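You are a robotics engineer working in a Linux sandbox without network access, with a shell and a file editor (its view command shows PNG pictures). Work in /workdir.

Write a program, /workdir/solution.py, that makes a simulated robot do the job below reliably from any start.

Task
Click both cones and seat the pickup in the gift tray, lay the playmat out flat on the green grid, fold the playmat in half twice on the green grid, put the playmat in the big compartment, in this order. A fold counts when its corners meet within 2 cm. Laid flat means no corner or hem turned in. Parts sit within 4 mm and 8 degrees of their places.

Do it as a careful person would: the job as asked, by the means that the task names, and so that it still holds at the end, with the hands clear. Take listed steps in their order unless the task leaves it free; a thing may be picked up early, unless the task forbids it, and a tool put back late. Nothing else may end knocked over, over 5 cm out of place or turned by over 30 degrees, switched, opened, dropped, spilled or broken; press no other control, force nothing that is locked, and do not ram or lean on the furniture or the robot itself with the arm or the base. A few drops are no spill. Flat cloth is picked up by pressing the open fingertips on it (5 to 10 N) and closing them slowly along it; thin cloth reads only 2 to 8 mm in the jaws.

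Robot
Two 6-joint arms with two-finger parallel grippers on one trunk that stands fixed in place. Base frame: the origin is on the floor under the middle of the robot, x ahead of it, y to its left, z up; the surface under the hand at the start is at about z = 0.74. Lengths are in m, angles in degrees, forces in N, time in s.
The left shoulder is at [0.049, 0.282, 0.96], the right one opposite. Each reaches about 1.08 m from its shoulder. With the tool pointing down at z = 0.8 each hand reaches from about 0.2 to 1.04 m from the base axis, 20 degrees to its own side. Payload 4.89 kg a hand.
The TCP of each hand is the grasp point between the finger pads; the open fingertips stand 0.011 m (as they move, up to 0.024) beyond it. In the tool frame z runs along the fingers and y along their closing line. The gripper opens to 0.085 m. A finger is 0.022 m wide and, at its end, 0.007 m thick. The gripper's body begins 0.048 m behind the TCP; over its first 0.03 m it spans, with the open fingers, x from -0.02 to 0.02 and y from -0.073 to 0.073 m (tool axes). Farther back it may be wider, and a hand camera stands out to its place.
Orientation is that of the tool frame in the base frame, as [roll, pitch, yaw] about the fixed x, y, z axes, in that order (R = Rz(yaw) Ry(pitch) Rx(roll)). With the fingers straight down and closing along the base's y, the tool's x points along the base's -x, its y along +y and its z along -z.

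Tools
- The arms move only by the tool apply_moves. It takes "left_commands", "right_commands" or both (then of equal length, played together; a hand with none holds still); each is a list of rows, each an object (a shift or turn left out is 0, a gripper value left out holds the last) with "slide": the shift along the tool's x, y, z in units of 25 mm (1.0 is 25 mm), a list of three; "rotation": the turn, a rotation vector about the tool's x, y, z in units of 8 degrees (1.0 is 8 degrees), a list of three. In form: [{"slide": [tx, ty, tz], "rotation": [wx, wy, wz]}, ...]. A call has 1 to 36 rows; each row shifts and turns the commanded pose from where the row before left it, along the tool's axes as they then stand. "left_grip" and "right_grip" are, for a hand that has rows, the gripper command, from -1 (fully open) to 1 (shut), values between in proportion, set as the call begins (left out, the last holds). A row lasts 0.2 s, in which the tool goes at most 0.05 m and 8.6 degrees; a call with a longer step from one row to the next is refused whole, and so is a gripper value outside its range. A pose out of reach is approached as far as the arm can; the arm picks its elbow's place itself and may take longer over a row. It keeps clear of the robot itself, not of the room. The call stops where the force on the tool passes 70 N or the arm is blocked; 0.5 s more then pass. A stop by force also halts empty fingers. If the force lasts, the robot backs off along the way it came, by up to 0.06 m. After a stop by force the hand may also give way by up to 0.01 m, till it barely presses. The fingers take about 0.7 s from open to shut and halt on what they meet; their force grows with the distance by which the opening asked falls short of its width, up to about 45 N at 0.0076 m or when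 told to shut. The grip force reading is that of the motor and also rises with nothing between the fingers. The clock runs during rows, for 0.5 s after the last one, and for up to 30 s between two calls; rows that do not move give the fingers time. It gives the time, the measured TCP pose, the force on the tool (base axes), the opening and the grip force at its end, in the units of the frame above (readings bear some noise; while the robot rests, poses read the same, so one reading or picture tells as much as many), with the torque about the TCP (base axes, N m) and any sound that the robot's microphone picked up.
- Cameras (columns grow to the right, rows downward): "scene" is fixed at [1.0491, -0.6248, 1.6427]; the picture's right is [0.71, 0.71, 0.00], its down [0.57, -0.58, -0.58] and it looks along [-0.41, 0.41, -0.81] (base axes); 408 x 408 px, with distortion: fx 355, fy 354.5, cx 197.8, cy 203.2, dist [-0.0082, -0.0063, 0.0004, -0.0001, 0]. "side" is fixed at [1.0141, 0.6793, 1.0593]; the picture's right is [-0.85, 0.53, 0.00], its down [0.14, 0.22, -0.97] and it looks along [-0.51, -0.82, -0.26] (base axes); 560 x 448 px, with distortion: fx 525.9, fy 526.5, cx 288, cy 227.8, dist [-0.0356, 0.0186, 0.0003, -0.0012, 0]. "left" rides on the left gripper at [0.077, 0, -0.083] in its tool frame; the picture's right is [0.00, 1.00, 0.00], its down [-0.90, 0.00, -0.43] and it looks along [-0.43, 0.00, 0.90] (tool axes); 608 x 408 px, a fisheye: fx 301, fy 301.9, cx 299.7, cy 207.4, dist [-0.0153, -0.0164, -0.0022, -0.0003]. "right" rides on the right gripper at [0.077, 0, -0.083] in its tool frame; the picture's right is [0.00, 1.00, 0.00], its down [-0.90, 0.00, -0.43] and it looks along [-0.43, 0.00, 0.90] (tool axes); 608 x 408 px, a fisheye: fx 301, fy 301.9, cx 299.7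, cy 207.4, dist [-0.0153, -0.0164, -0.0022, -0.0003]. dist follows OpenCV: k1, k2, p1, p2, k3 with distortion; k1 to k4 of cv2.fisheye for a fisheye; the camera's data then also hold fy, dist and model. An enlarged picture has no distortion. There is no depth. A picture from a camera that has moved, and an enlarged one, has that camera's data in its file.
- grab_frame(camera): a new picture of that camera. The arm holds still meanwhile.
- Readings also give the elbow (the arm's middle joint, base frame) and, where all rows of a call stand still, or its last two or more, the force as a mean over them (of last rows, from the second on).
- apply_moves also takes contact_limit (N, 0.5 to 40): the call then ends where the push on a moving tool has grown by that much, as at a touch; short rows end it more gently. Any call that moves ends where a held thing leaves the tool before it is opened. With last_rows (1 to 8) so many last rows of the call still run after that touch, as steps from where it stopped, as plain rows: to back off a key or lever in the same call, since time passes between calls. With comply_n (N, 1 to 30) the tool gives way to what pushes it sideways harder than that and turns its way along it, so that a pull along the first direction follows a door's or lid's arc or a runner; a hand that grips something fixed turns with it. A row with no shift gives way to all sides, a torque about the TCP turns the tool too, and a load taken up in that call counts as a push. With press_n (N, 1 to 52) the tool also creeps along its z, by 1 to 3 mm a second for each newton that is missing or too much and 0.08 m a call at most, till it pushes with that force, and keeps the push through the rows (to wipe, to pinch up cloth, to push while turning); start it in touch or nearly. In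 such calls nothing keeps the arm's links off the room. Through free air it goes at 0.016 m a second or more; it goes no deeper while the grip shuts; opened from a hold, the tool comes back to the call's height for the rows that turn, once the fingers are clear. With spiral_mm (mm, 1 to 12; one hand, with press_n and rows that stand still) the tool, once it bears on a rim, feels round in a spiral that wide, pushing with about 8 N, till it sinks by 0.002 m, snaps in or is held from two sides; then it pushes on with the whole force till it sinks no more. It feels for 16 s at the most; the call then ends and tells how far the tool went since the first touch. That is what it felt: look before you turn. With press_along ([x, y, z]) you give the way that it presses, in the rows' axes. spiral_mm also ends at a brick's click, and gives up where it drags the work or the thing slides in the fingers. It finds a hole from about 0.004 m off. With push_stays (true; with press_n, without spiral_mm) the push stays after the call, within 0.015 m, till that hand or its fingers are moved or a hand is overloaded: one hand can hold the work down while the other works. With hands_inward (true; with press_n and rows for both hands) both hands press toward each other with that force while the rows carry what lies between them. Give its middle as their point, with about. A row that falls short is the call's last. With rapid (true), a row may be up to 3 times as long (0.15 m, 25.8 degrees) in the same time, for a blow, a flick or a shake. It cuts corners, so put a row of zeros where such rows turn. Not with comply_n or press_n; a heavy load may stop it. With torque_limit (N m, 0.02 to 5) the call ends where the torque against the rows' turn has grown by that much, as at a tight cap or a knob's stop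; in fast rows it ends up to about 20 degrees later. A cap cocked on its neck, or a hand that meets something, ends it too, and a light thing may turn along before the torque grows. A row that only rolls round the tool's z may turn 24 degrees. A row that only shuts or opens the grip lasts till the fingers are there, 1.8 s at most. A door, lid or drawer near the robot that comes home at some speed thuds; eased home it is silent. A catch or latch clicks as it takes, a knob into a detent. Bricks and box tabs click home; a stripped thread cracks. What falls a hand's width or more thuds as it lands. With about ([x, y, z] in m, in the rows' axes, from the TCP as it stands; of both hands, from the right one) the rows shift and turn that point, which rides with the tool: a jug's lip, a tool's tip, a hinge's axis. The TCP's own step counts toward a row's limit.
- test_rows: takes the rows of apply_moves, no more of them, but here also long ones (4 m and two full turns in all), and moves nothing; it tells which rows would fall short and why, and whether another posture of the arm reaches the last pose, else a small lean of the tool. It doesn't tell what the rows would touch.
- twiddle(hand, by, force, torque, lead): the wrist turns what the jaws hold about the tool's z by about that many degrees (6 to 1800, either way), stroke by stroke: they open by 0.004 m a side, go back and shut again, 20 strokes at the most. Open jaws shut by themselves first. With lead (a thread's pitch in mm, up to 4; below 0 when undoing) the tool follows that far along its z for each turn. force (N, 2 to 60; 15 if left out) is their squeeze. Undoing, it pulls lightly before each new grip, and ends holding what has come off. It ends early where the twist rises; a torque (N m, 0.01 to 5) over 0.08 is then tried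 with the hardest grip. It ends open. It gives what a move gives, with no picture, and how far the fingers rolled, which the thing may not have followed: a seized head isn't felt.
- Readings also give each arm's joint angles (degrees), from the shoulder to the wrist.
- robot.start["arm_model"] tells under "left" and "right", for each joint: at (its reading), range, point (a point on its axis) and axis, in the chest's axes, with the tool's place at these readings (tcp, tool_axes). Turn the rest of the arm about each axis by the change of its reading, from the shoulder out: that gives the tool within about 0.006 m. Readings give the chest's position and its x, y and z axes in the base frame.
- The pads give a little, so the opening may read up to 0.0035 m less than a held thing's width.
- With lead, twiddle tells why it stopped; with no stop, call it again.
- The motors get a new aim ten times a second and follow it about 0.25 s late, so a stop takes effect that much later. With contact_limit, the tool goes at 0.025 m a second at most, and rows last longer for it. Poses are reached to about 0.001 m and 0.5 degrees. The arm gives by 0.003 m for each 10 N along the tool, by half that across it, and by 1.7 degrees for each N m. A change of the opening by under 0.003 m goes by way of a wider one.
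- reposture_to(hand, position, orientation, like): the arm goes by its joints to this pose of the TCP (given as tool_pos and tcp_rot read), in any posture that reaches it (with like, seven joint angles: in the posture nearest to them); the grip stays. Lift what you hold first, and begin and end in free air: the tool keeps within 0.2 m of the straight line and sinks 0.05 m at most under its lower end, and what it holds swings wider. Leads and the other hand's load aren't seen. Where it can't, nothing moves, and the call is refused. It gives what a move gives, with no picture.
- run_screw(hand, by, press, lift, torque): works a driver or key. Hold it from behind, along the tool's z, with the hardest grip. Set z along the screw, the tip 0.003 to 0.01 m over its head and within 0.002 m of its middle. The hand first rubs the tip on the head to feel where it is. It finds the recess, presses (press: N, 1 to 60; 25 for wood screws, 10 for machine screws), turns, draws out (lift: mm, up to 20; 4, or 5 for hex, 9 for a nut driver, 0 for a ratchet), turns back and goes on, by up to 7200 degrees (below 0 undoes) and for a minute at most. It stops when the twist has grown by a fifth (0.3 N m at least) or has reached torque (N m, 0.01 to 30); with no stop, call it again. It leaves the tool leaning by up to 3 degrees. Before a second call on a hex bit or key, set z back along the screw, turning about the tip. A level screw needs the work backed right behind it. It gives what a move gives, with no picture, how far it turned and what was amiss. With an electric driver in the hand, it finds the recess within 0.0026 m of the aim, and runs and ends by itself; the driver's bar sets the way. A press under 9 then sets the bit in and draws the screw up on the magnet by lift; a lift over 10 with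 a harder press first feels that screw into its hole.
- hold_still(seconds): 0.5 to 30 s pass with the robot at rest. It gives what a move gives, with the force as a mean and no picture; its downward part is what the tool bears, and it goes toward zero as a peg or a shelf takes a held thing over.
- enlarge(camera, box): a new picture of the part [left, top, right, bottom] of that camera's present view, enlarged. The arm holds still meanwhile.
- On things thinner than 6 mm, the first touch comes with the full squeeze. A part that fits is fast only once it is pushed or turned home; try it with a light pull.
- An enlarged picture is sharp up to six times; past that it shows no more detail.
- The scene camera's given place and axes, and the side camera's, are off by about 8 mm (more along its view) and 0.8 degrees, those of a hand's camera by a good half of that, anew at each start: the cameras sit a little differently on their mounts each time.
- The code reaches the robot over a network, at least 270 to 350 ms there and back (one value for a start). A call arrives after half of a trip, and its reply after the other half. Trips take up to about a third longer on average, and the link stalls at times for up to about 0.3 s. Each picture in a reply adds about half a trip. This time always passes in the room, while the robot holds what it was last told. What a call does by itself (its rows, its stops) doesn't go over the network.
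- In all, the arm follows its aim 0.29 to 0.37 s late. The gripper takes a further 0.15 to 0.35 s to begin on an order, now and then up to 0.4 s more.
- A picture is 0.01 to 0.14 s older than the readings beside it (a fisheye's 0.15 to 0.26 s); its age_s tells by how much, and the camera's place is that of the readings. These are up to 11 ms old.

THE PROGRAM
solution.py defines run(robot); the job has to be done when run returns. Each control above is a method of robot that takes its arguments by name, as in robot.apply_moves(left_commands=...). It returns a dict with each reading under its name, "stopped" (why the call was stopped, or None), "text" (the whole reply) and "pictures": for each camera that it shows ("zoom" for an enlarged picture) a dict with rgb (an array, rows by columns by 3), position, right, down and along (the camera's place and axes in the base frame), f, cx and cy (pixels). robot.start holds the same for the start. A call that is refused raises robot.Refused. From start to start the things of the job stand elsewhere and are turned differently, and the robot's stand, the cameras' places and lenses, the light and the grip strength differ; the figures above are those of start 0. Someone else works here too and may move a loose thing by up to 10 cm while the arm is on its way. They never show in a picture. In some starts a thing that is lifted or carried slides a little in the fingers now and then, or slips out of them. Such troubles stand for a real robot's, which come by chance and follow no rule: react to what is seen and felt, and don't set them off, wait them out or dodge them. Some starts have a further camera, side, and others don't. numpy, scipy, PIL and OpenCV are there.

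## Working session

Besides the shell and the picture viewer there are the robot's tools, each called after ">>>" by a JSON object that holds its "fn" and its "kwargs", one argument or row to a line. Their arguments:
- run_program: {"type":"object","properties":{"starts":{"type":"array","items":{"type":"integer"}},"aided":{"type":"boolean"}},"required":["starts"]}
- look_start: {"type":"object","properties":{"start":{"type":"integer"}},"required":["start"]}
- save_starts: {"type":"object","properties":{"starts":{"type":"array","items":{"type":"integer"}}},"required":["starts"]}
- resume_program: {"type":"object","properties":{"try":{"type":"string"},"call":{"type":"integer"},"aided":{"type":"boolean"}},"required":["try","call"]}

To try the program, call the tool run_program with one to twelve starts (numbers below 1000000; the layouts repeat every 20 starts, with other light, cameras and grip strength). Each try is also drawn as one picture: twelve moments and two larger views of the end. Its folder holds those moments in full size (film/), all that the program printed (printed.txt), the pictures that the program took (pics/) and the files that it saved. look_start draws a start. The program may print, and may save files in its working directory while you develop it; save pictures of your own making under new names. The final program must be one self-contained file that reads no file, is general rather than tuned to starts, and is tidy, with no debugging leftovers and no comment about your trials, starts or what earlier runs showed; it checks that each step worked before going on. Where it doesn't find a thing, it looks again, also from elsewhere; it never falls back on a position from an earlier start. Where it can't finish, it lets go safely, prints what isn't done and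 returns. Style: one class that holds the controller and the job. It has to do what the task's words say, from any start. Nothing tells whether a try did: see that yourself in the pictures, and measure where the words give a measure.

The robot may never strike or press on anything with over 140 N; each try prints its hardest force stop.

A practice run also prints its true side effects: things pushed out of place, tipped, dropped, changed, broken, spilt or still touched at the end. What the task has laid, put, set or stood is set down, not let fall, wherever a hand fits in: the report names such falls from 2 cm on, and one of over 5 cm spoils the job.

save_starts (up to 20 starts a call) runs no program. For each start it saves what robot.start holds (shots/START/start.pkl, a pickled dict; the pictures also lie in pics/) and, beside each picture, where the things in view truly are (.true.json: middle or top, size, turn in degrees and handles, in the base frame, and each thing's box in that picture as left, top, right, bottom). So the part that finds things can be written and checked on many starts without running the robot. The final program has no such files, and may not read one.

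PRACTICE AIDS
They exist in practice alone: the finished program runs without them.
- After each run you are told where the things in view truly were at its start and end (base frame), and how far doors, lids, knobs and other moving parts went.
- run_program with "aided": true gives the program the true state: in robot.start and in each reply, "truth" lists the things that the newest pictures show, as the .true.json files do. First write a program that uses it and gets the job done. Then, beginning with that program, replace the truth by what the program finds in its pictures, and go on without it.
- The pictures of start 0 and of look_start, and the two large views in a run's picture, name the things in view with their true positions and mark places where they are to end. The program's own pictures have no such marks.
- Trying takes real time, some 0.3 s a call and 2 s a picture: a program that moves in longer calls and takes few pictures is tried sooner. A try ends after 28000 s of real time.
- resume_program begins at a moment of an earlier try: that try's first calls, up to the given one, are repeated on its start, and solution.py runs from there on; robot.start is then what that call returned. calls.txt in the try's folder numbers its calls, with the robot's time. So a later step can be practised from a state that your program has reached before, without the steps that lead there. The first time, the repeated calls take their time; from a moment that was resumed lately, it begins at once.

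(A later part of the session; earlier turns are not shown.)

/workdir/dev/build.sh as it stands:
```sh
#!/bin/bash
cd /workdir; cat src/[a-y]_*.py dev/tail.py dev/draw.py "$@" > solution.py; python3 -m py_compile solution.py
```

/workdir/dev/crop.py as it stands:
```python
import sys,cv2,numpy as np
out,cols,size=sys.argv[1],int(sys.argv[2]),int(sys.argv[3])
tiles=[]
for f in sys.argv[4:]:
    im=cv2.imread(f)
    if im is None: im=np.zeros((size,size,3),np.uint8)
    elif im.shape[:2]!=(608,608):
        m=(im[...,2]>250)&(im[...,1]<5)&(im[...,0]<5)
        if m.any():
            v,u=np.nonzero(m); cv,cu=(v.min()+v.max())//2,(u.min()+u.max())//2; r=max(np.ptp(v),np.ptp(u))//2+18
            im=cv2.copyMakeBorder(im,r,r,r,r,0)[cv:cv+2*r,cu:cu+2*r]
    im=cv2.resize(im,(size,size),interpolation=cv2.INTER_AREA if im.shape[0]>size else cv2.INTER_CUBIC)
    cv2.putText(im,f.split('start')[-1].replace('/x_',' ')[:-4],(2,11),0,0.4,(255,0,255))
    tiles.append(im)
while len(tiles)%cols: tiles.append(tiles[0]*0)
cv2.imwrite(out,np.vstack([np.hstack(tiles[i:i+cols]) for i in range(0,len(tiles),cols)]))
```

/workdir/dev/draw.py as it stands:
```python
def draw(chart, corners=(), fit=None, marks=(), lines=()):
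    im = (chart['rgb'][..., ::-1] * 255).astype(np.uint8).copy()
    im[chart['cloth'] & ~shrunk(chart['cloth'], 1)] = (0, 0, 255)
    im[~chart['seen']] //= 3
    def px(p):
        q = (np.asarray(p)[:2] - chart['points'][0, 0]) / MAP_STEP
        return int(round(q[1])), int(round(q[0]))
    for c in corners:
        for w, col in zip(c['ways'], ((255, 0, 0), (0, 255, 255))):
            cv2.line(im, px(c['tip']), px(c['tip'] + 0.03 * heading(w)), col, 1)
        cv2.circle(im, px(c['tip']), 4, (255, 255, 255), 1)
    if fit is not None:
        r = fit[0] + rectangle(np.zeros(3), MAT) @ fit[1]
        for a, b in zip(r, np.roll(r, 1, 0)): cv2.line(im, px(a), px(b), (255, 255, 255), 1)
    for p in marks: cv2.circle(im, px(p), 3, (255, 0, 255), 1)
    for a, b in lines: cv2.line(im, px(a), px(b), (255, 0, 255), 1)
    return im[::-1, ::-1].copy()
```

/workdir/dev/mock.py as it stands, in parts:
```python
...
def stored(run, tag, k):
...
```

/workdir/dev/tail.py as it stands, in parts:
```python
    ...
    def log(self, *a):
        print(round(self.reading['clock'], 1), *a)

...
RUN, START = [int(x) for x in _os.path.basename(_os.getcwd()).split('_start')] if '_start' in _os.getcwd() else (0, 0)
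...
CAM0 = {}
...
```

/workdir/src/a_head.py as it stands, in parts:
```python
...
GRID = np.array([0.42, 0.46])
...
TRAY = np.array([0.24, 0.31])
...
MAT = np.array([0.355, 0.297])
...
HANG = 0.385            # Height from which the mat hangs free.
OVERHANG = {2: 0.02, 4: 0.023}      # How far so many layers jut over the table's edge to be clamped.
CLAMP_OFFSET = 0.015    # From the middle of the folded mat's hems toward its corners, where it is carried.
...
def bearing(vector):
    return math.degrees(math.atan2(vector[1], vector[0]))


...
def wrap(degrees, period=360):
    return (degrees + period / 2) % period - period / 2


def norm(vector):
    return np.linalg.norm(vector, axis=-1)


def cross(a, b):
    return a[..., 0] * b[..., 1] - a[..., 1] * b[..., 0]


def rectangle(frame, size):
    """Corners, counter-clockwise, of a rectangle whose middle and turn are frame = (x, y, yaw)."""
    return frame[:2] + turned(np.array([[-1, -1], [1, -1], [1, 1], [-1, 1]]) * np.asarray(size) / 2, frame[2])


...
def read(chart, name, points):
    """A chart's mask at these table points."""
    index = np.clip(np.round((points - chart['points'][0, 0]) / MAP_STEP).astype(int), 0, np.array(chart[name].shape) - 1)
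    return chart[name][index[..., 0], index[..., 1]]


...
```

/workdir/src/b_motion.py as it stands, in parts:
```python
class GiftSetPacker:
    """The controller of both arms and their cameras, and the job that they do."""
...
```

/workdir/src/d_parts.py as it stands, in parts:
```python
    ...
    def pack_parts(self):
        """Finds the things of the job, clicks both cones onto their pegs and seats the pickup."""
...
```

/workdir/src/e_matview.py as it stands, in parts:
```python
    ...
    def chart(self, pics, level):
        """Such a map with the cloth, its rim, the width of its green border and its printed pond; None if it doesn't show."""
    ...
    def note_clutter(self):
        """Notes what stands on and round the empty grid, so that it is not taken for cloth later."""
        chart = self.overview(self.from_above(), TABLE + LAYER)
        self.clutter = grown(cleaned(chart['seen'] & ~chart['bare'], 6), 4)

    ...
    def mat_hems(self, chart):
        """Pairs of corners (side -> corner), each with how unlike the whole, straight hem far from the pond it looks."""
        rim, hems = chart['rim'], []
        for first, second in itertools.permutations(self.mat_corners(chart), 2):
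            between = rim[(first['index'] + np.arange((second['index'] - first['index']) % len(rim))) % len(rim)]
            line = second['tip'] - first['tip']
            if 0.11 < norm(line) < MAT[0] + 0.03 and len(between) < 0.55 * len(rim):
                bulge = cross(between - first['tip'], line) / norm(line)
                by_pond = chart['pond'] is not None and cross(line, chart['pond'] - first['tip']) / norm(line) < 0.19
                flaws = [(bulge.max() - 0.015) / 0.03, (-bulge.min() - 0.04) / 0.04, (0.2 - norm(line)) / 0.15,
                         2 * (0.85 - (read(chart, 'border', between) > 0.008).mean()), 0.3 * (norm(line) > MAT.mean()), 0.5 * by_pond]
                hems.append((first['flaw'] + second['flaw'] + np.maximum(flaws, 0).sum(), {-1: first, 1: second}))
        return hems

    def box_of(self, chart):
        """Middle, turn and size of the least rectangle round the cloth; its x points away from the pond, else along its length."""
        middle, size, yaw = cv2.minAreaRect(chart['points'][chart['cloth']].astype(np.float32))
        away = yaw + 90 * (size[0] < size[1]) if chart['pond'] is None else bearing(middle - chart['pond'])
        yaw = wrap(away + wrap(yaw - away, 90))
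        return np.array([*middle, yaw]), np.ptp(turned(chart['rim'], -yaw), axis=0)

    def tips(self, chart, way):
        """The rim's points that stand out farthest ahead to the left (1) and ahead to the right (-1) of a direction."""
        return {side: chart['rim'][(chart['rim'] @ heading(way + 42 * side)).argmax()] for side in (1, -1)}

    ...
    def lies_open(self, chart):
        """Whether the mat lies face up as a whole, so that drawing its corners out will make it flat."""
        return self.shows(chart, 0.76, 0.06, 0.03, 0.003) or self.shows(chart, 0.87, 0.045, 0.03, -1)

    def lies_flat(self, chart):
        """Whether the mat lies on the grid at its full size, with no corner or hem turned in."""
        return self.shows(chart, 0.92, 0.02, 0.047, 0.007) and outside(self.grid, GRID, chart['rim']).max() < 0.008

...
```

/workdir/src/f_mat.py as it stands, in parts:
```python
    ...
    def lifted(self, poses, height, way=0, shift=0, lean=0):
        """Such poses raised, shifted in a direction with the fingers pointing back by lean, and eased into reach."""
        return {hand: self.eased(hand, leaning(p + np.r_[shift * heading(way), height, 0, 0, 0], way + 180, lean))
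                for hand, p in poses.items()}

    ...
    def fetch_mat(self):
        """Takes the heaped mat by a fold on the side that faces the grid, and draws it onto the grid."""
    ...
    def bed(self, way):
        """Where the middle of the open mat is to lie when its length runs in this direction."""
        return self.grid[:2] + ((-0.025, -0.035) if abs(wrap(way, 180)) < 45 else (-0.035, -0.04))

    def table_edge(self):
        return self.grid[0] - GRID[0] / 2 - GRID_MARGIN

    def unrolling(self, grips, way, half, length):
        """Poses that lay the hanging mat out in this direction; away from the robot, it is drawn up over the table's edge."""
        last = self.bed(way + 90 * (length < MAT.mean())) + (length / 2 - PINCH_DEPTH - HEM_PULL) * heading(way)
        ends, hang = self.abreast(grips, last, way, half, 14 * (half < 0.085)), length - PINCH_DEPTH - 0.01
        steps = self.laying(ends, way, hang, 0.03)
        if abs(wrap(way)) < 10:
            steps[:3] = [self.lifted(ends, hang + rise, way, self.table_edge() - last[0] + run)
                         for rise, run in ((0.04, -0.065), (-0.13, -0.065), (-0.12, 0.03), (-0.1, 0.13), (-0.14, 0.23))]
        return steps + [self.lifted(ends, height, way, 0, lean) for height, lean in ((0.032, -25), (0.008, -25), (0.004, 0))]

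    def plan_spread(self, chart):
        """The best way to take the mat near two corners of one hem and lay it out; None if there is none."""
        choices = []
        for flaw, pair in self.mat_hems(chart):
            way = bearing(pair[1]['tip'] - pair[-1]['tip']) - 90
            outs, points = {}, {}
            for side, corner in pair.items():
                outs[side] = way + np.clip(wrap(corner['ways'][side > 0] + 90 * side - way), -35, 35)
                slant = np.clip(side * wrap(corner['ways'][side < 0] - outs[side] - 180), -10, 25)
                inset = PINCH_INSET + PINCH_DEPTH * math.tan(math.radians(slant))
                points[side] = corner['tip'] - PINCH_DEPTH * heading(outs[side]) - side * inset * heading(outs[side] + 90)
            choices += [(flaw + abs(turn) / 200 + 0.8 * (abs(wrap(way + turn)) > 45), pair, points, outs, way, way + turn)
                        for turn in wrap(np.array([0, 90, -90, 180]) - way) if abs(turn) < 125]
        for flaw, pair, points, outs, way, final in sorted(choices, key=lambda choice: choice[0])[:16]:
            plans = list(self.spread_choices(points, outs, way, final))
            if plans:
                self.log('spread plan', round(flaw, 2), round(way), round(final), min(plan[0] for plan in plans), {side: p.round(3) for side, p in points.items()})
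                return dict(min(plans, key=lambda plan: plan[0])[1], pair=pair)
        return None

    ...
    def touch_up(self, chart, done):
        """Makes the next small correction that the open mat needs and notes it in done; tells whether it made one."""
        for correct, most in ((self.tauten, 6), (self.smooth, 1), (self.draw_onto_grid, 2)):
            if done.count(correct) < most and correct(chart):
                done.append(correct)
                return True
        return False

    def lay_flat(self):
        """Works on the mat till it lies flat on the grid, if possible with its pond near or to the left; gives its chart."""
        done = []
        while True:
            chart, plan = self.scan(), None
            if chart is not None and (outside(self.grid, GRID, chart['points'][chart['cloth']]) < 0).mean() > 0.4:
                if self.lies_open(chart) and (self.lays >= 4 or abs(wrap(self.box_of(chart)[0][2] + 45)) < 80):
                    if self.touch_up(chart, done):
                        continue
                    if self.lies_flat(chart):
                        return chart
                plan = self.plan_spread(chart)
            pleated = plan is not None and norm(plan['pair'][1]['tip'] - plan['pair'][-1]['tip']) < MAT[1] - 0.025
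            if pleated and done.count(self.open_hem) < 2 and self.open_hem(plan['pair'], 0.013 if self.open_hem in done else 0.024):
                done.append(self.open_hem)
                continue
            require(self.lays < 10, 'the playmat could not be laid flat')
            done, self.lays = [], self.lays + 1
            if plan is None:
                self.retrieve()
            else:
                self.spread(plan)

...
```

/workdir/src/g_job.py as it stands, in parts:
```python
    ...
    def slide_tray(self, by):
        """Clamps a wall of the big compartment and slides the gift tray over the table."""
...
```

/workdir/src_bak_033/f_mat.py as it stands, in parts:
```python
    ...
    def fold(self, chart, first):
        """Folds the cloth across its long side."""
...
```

View /tmp/a.png

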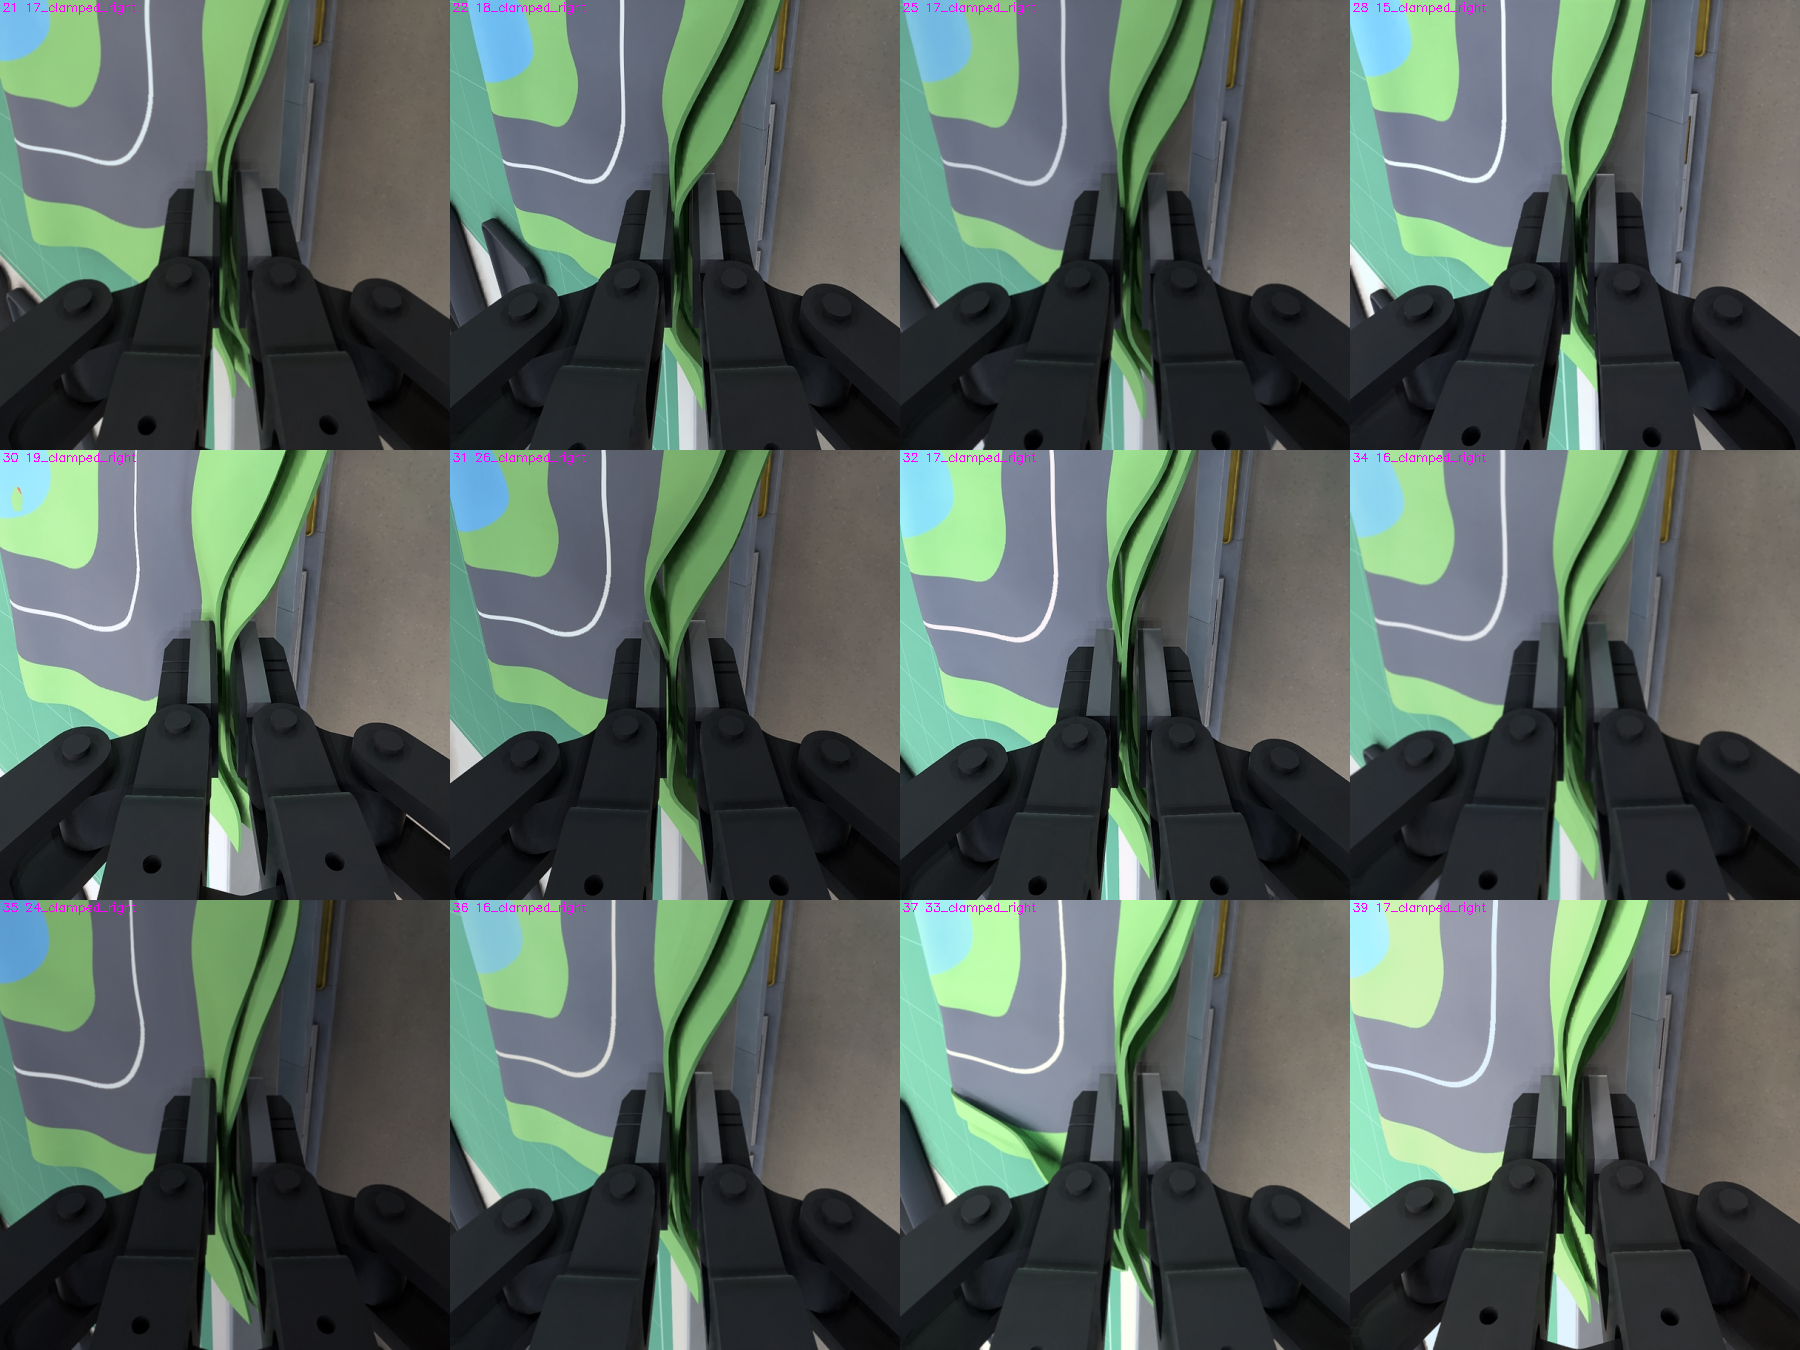

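View /tmp/b.png

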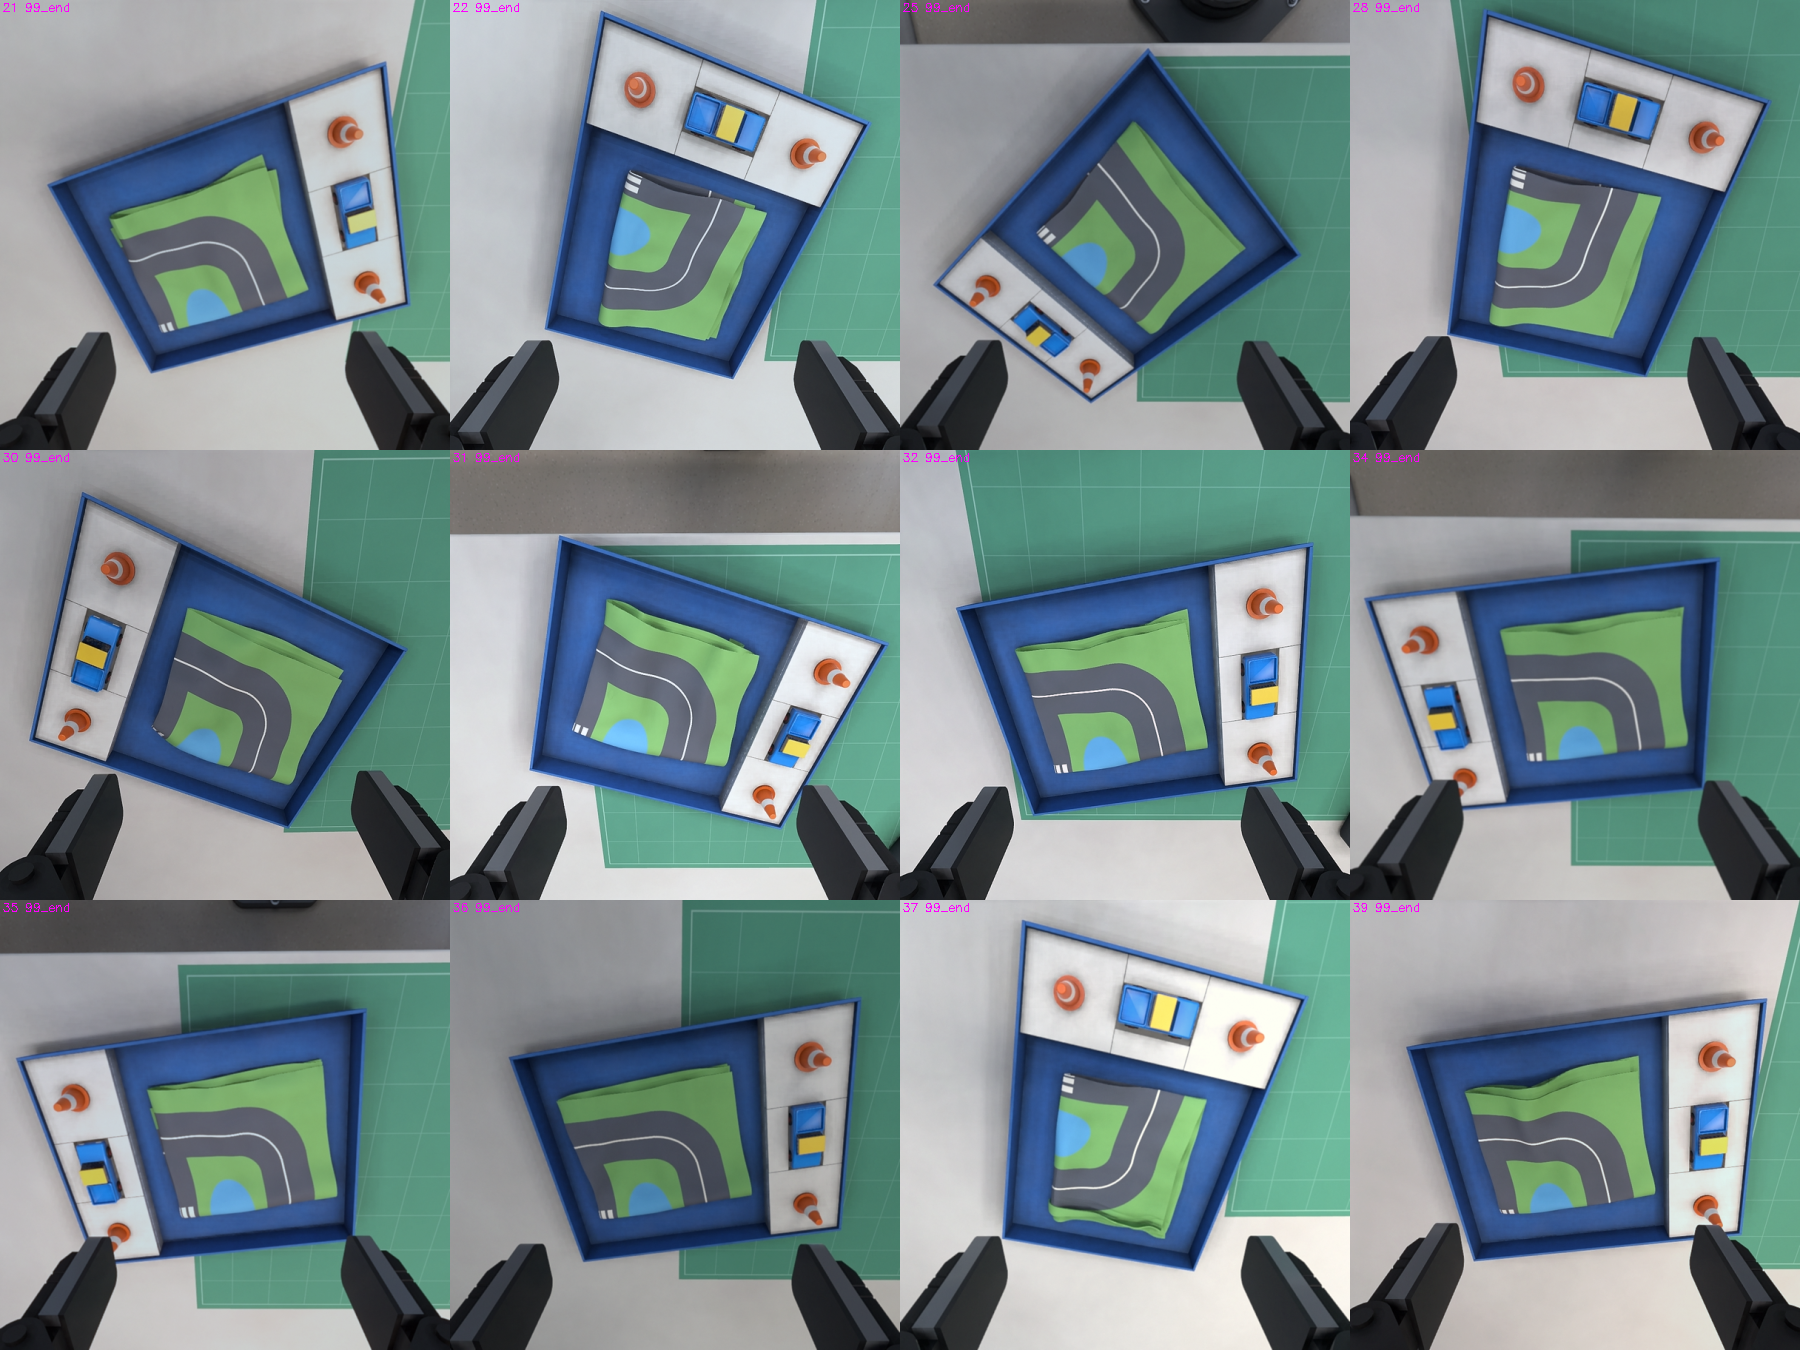

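```bash
cd /workdir; cp -r src /tmp/src_050; python3 - <<'E'
import re
def sub(f, a, b):
    s = open(f).read(); assert s.count(a) == 1, (f, a, s.count(a)); open(f, 'w').write(s.replace(a, b))
F, V = 'src/f_mat.py', 'src/e_matview.py'
sub(F, "((-0.025, -0.035) if abs(wrap(way, 180)) < 45 else (-0.035, -0.04))", "((-0.025 + 0.015 * (abs(wrap(way)) < 45), -0.035) if abs(wrap(way, 180)) < 45 else (-0.035, -0.04))")
sub(F, """            steps[:3] = [self.lifted(ends, hang + rise, way, self.table_edge() - last[0] + run)
                         for rise, run in ((0.04, -0.065), (-0.13, -0.065), (-0.12, 0.03), (-0.1, 0.13), (-0.14, 0.23))]
""", """            steps = [self.lifted(ends, hang + rise, way, self.table_edge() - last[0] + run) for rise, run in EDGE_DRAW]
""")
sub('src/a_head.py', "OVERHANG = {", "EDGE_DRAW = [(0.04, -0.065), (-0.13, -0.065), (-0.12, 0.03), (-0.135, 0.12), (-0.183, 0.23)]\nOVERHANG = {")
sub(V, """                by_pond = chart['pond'] is not None and cross(line, chart['pond'] - first['tip']) / norm(line) < 0.19
""", "")
sub(V, ", 0.3 * (norm(line) > MAT.mean()), 0.5 * by_pond]", ", 0.3 * (norm(line) > MAT.mean())]")
sub(V, "the whole, straight hem far from the pond it looks", "a whole, straight, short hem it looks")
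sub(V, '''    def tips(self, chart, way):''', '''    def lies_askew(self, chart, turn=0):
        """Whether the pond, once the mat is turned by this much, is elsewhere than near or to the left, where it suits the fold."""
        return chart['pond'] is not None and abs(wrap(bearing(chart['pond'] - chart['points'][chart['cloth']].mean(0)) + turn - 135)) > 80

    def tips(self, chart, way):''')
sub(F, """            choices += [(flaw + abs(turn) / 200 + 0.8 * (abs(wrap(way + turn)) > 45), pair, points, outs, way, way + turn)
                        for turn in wrap(np.array([0, 90, -90, 180]) - way) if abs(turn) < 125]
""", """            for turn in wrap(np.array([0, 90, -90, 180]) - way):
                cost = flaw + abs(turn) / 200 + 0.8 * (abs(wrap(way + turn - 180 * self.lays)) > 45) + 0.5 * self.lies_askew(chart, turn)
                choices += [(cost, pair, points, outs, way, way + turn)] * int(abs(turn) < 125)
""")
sub(F, '''"""The best way to take the mat near two corners of one hem and lay it out; None if there is none."""''',
 '''"""The best way to take the mat near two corners of one hem and lay it out; None if there is none.

        If possible it is laid away from the robot and toward it by turns, so that each hem gets to hang out.
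        """''')
sub(F, "if self.lies_open(chart) and (self.lays >= 4 or abs(wrap(self.box_of(chart)[0][2] + 45)) < 80):", "if self.lies_open(chart) and (self.lays >= 4 or not self.lies_askew(chart)):")
sub(F, "((self.tauten, 6), ", "((self.tauten, 4), ")
E
for f in runs/050_start*/log.txt runs/047_start*/log.txt; do awk '/stretched/{n=0} / rub /{n++} /fold plan/{printf "%d ", n; exit}' $f; done; echo; cat dev/t28.py; cat dev/tail.py | head -120; grep -h "folded" runs/050_start*/log.txt; grep "fold1 TRUE\|flat TRUE\|lops" runs/050_start21/log.txt
```

```text
3 3 3 2 3 0 1 3 3 2 3 3 3 3 3 2 3 2 4 3 3 4 2 4 
exec(open('/workdir/dev/mock.py').read())
import glob, io, contextlib
for d in sorted(glob.glob('/workdir/runs/047_start*')):
    run = d.split('/')[-1]
    n = len(re.findall(r'pic (\d+) scan', open(d + '/log.txt').read()))
    out = []
    for k in range(n):
        j, ch = stored(run, 'scan', k)
        f, size = j.box_of(ch)
        o = j.lies_open(ch); t = abs(wrap(f[2] + 45)) < 80
        s = ('F' if j.lies_flat(ch) else 'O' if o else '-') + ('' if t else '!')
        if not (o and t):
            buf = io.StringIO()
            with contextlib.redirect_stdout(buf): p = j.plan_spread(ch)
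            s += '(' + ' '.join(buf.getvalue().split()[3:6]) + ' %d)' % (1000 * norm(p['pair'][1]['tip'] - p['pair'][-1]['tip'])) if p else '(none)'
        out.append(s)
    print(run, ' '.join(out))
    # ---- dev only
    def log(self, *a):
        print(round(self.reading['clock'], 1), *a)

    def say(self, tag, h):
        l = self.reading
        extra = [x for x in l['text'].split('\n') if not x.startswith(('left', 'right', 'clock', 'chest'))]
        print(round(l['clock'], 1), tag, h, self.measured(h).round(4).tolist(), 'F', l[h + '_force'], 'w', l[h + '_gripper_width'], 'gf', l[h + '_grip_force'], extra)

    def peek(self, tag, near=None):
        _peeks[0] += 1
        if PEEK and near:
            _peeks[0] -= 1
            c = closeup(self, tag, self.fingertips(near) * [1, 1, 0] + [0, -0.04, TABLE + 0.02], 60 if 'side' in CAMS else 40, 'side' if 'side' in CAMS else 'scene')
            if c is not None: print(round(self.reading['clock'], 1), tag, (c - [0, 0, TABLE]).round(3).tolist())
        elif PEEK and 'side' in CAMS:
            c = snap(self, f'{_peeks[0]:02d}_{tag}', 'side', [110, 90, 430, 410])
        elif PEEK:
            c = snap(self, f'{_peeks[0]:02d}_{tag}', 'scene', [80, 70, 330, 320])
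        else:
            return True
        if c is not None: print('     gaps', gaps(c))
        return True

    def ear_shot(self, tip):
        c = closeup(self, 'ear', at_height(tip, TABLE), 20, 'side' if 'side' in CAMS else 'scene') if PEEK else None
        if c is not None: truth(self, 'ear')

    def jaw_shots(self, tag, hands):
        for h in hands if PEEK else ():
            _peeks[0] += 1
            pic = self.zoom(h, self.fingertips(h), 0.055)
            cv2.imwrite(f'x_{_peeks[0]:02d}_{tag}_{h}.png', (pic['rgb'][..., ::-1] * 255).astype(np.uint8))

    def mark(self, name):
        _marks[name] = _marks.get(name, -1) + 1
        if name != 'scan': truth(self, name)
        save_state(self, name + (str(_marks[name]) if _marks[name] else ''))

    def note(self, tag, chart, layers=0):
        _peeks[0] += 1
        c = truth(self, tag)
        if chart is None: return
        if layers == 1:
            frame, size = self.box_of(chart)
            self.log('flatness', frame.round(3), size.round(3), round(chart['cloth'].sum() * MAP_STEP ** 2 / MAT.prod(), 3), read(chart, 'border', self.four_tips(chart)).round(3),
                     read(chart, 'border', chart['rim']).min().round(3), outside(self.grid, GRID, chart['rim']).max().round(3), self.lies_open(chart), self.lies_flat(chart))
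            self.mark('scan')
        im = draw(chart, self.mat_corners(chart) if layers == 1 else (), None, ())
        if c is not None:
            for k, p in enumerate(c):
                q = (p[:2] - chart['points'][0, 0]) / MAP_STEP
                at = (int(im.shape[1] - 1 - round(q[1])), int(im.shape[0] - 1 - round(q[0])))
                cv2.circle(im, at, 2, (0, 0, 0), -1); cv2.putText(im, 'ABCD'[k], (at[0] + 5, at[1]), 0, 0.4, (0, 0, 0))
        cv2.imwrite(f'x_{_peeks[0]:02d}_{tag}{layers}.png', im[50:-50, 50:-50])

_peeks = [0]
_marks = {}
PEEK = True
CAMS = ['side']
import pickle as _pk
np.set_printoptions(suppress=True, linewidth=200)
_dev = GiftSetPacker.develop
_count = [0]
def _develop(self, hand, raw):
    _count[0] += 1
    _pk.dump({'hand': hand, 'raw': raw, 'reading': {k: v for k, v in self.reading.items() if k != 'pictures'},
              'state': {k: v for k, v in vars(self).items() if k not in ('robot', 'reading', 'first')}}, open(f'p{_count[0]:03d}.pkl', 'wb'))
    self.pic_no = _count[0]
    return _dev(self, hand, raw)
GiftSetPacker.develop = _develop

_truth = {}
class _Spy:
    def __init__(self, robot):
        self._r = robot
        self.start, self.Refused = robot.start, robot.Refused
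        self.n = 0
    def __getattr__(self, name):
        f = getattr(self._r, name)
        def call(**kw):
            r = f(**kw)
            self.n += 1
            for t in r.get('truth') or []:
                _truth[t['name']] = t
            return r
        return call

def truth(j, tag=''):
    t = _truth.get('playmat')
    if t:
        print(round(j.reading['clock'], 1), 'call', j.robot.n, 'pic', _count[0], tag, 'TRUE', ((np.array(t['own_corners']) - [0, 0, TABLE]) * 1000).round().astype(int).tolist(), t.get('lies_open'))
        return np.array(t['own_corners'])

def snap(j, name, cam='side', box=None):
    rep = j.robot.grab_frame(camera=cam) if box is None else j.robot.enlarge(camera=cam, box=box)
    cv2.imwrite(f'x_{name}.png', rep['pictures'][cam if box is None else 'zoom']['rgb'][..., ::-1])
    return truth(j, name)

def gaps(c):
    return {a + b: round(float(norm(c['ABCD'.index(a)] - c['ABCD'.index(b)])) * 1000) for a, b in itertools.combinations('ABCD', 2)}

import os as _os, time as _time
def save_state(j, name):
    _pk.dump({k: v for k, v in vars(j).items() if k not in ('robot', 'reading', 'room')}, open(f'state_{name}.pkl', 'wb'))
    print('STATE', name, 'call', j.robot.n, 'clock', j.reading['clock'], 'wall', round(_time.time() - _t0))
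_t0 = _time.time()
import sys as _sys, traceback as _tb
RUN, START = [int(x) for x in _os.path.basename(_os.getcwd()).split('_start')] if '_start' in _os.getcwd() else (0, 0)
def logged(f):
    def run(robot):
        out, _sys.stdout = _sys.stdout, open('log.txt', 'w', buffering=1)
        try:
            f(_Spy(robot))
        except Exception:
            _tb.print_exc(file=_sys.stdout); print('EXC', _tb.format_exc().splitlines()[-1], file=out)
        print('wall', round(_time.time() - _t0), _time.ctime())
        _sys.stdout = out
    return run
def restored(robot, run, name):
455.9 folded [[0.291, 0.163], [0.309, 0.179]] [0.062 0.066] [0.183 0.314]
527.8 folded [[0.152, 0.177], [0.146, 0.168]] [0.026 0.066] [0.158 0.189]
358.3 folded [[0.295, 0.175], [0.297, 0.178]] [0.061 0.066] [0.184 0.31 ]
434.6 folded [[0.148, 0.179], [0.143, 0.174]] [0.024 0.061] [0.155 0.186]
432.3 folded [[0.301, 0.173], [0.296, 0.173]] [0.06  0.064] [0.18  0.309]
506.8 folded [[0.149, 0.177], [0.144, 0.174]] [0.024 0.062] [0.156 0.181]
391.2 folded [[0.297, 0.177], [0.295, 0.178]] [0.06  0.064] [0.184 0.309]
446.7 folded [[0.146, 0.178], [0.142, 0.176]] [0.023 0.062] [0.153 0.184]
544.3 folded [[0.301, 0.173], [0.297, 0.175]] [0.061 0.064] [0.183 0.311]
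601.0 folded [[0.145, 0.178], [0.145, 0.171]] [0.025 0.059] [0.156 0.184]
645.8 folded [[0.301, 0.174], [0.298, 0.172]] [0.061 0.063] [0.182 0.311]
703.4 folded [[0.149, 0.178], [0.145, 0.171]] [0.024 0.062] [0.156 0.182]
378.2 folded [[0.303, 0.172], [0.296, 0.175]] [0.059 0.062] [0.18  0.314]
433.8 folded [[0.148, 0.177], [0.142, 0.174]] [0.024 0.066] [0.157 0.18 ]
373.1 folded [[0.291, 0.176], [0.3, 0.176]] [0.061 0.066] [0.187 0.31 ]
428.6 folded [[0.143, 0.178], [0.142, 0.182]] [0.024 0.065] [0.152 0.187]
646.9 folded [[0.293, 0.171], [0.301, 0.178]] [0.063 0.064] [0.183 0.309]
705.6 folded [[0.152, 0.178], [0.143, 0.173]] [0.024 0.063] [0.16  0.186]
382.3 folded [[0.295, 0.176], [0.296, 0.175]] [0.06  0.063] [0.185 0.311]
443.1 folded [[0.145, 0.179], [0.146, 0.175]] [0.024 0.063] [0.154 0.186]
539.8 folded [[0.297, 0.173], [0.312, 0.159]] [0.069 0.063] [0.187 0.319]
955.8 folded [[0.298, 0.172], [0.297, 0.175]] [0.061 0.064] [0.18  0.309]
1014.1 folded [[0.144, 0.171], [0.139, 0.176]] [0.025 0.07 ] [0.156 0.182]
376.9 folded [[0.298, 0.179], [0.299, 0.179]] [0.063 0.066] [0.187 0.311]
433.9 folded [[0.145, 0.18], [0.145, 0.185]] [0.026 0.068] [0.157 0.189]
416.5 call 198 pic 60 flat TRUE [[891, 25, 1], [536, 34, 5], [528, -261, 4], [885, -270, 1]] 0.99
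432.7 lopsided {-1: np.float64(0.0010000000000000009), 1: np.float64(-0.0020000000000000018)} [0.0026, 0.0026]
455.9 call 217 pic 64 fold1 TRUE [[821, -186, 1], [806, -183, 1], [509, -176, 1], [522, -186, 3]] 0.51
```

```bash
cd /workdir; cat > dev/e43.py <<'E'
VARIANTS = [[(0.04, -0.065), (-0.13, -0.065), (-0.12, 0.03), (-0.135, 0.12), (-0.183, 0.23)],
            [(0.04, -0.065), (-0.13, -0.065), (-0.13, 0.03), (-0.165, 0.11), (-0.215, 0.2)]]
@logged
def run(robot):
    global CAMS, EDGE_DRAW
    CAMS = list(robot.start['pictures'])
    CAM0.update(robot.start['pictures'])
    v = {30: 0, 31: 1, 32: 0, 35: 1, 36: 0, 37: 1, 21: 0, 34: 1, 22: 0, 39: 1, 23: 0, 38: 1}.get(START, 0)
    EDGE_DRAW = VARIANTS[v]
    print('VARIANT', v)
    j = GiftSetPacker(robot)
    spread = GiftSetPacker.spread
    def limited(self, plan):
        assert self.lays <= 2, 'ENOUGH'
        return spread(self, plan)
    GiftSetPacker.spread = limited
    def stop(self, chart): raise AssertionError('FOLDED')
    GiftSetPacker.fold_again = stop
    fold_once = GiftSetPacker.fold_once
    def once(self):
        fold_once(self)
        raise AssertionError('FOLDED')
    GiftSetPacker.fold_once = once
    j.pack_parts()
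    overlap = rectangle(j.tray, TRAY)[:, 1].max() - (j.grid[1] - GRID[1] / 2)
    if overlap > 0.015:
        j.slide_tray(np.array([0, -overlap - 0.015]))
    print('EDGE', j.table_edge())
    j.note_clutter()
    j.fetch_mat()
    j.fold_once()
E
dev/build.sh dev/e43.py; cat > dev/t28.py <<'E'
exec(open('/workdir/dev/mock.py').read())
import glob, io, contextlib, sys
for d in sorted(glob.glob(f'/workdir/runs/{sys.argv[1]}_start*')):
    run = d.split('/')[-1]
    text = open(d + '/log.txt').read()
    n = len(re.findall(r'pic (\d+) scan', text.split('fold plan')[0]))
    lays = np.cumsum([0] + ['stretched' in part for part in re.split(r'pic \d+ scan', text)[1:]])
    out = []
    for k in range(min(n, 8)):
        j, ch = stored(run, 'scan', k)
        j.lays = lays[k]
        o = j.lies_open(ch); t = not j.lies_askew(ch)
        s = ('F' if j.lies_flat(ch) else 'O' if o else '-') + ('' if t else '!')
        if not (o and t):
            buf = io.StringIO()
            with contextlib.redirect_stdout(buf): p = j.plan_spread(ch)
            s += f'{j.lays}(' + ' '.join(buf.getvalue().split()[3:6]) + ' %d)' % (1000 * norm(p['pair'][1]['tip'] - p['pair'][-1]['tip'])) if p else '(none)'
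        out.append(s)
    print(run, ' '.join(out))
E
python3 dev/t28.py 050; python3 dev/crop.py /tmp/a.png 4 420 $(for s in 21 37 22 25; do ls runs/050_start$s/x_*scan2.png | head -1; done) runs/050_start37/x_24_scan2.png runs/050_start37/x_25_scan2.png runs/050_start37/x_30_scan4.png $(ls runs/050_start21/x_*scan4.png | head -1)
```

```text
050_start21 -0(0.6 29 0 131) -0(0.14 28 0 293) O O O F
050_start22 -0(0.54 26 0 139) -0(0.13 26 0 293) O F F F
050_start25 -0(0.61 31 0 131) -!0(0.22 30 0 294) O O O F
050_start28 -0(0.41 31 0 165) -0(0.31 29 0 295) O F F
050_start30 -0(0.24 32 0 188) -0(0.35 34 0 274) -1(0.38 -171 -180 254) -2(0.85 1 0 292) -!3(0.6 -79 -180 238) -4(0.81 -182 -180 290) O F
050_start31 -0(0.32 19 0 166) -0(0.09 18 0 292) -1(0.11 -165 -180 288) -2(0.53 6 0 289) -!3(0.51 -177 -180 293) O O O
050_start32 -0(0.67 26 0 158) -!0(0.13 26 0 291) -1(0.01 -179 -180 290) -!2(1.3 -171 -270 289) F F
050_start34 -0(0.58 31 0 191) -0(0.6 32 0 288) O O F F
050_start35 -0(0.33 36 0 193) -0(0.95 36 0 280) -1(0.02 -176 -180 291) -!2(0.85 0 0 292) -!3(0.9 -164 -180 355) -!3(1.45 -222 -180 158) -!3(1.58 -220 -180 182) -!3(1.34 -219 -180 201)
050_start36 -0(0.31 20 0 190) -0(0.83 20 0 280) -1(0.01 -182 -180 294) F F F
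050_start37 -0(0.6 28 0 205) -0(1.05 28 0 282) -1(0.57 -173 -180 244) -2(0.56 -5 0 294) O!3(0.44 -163 -180 288) -3(0.35 -169 -180 290) O F
050_start39 -0(0.59 37 0 139) -0(0.55 35 0 292) O O O F
```

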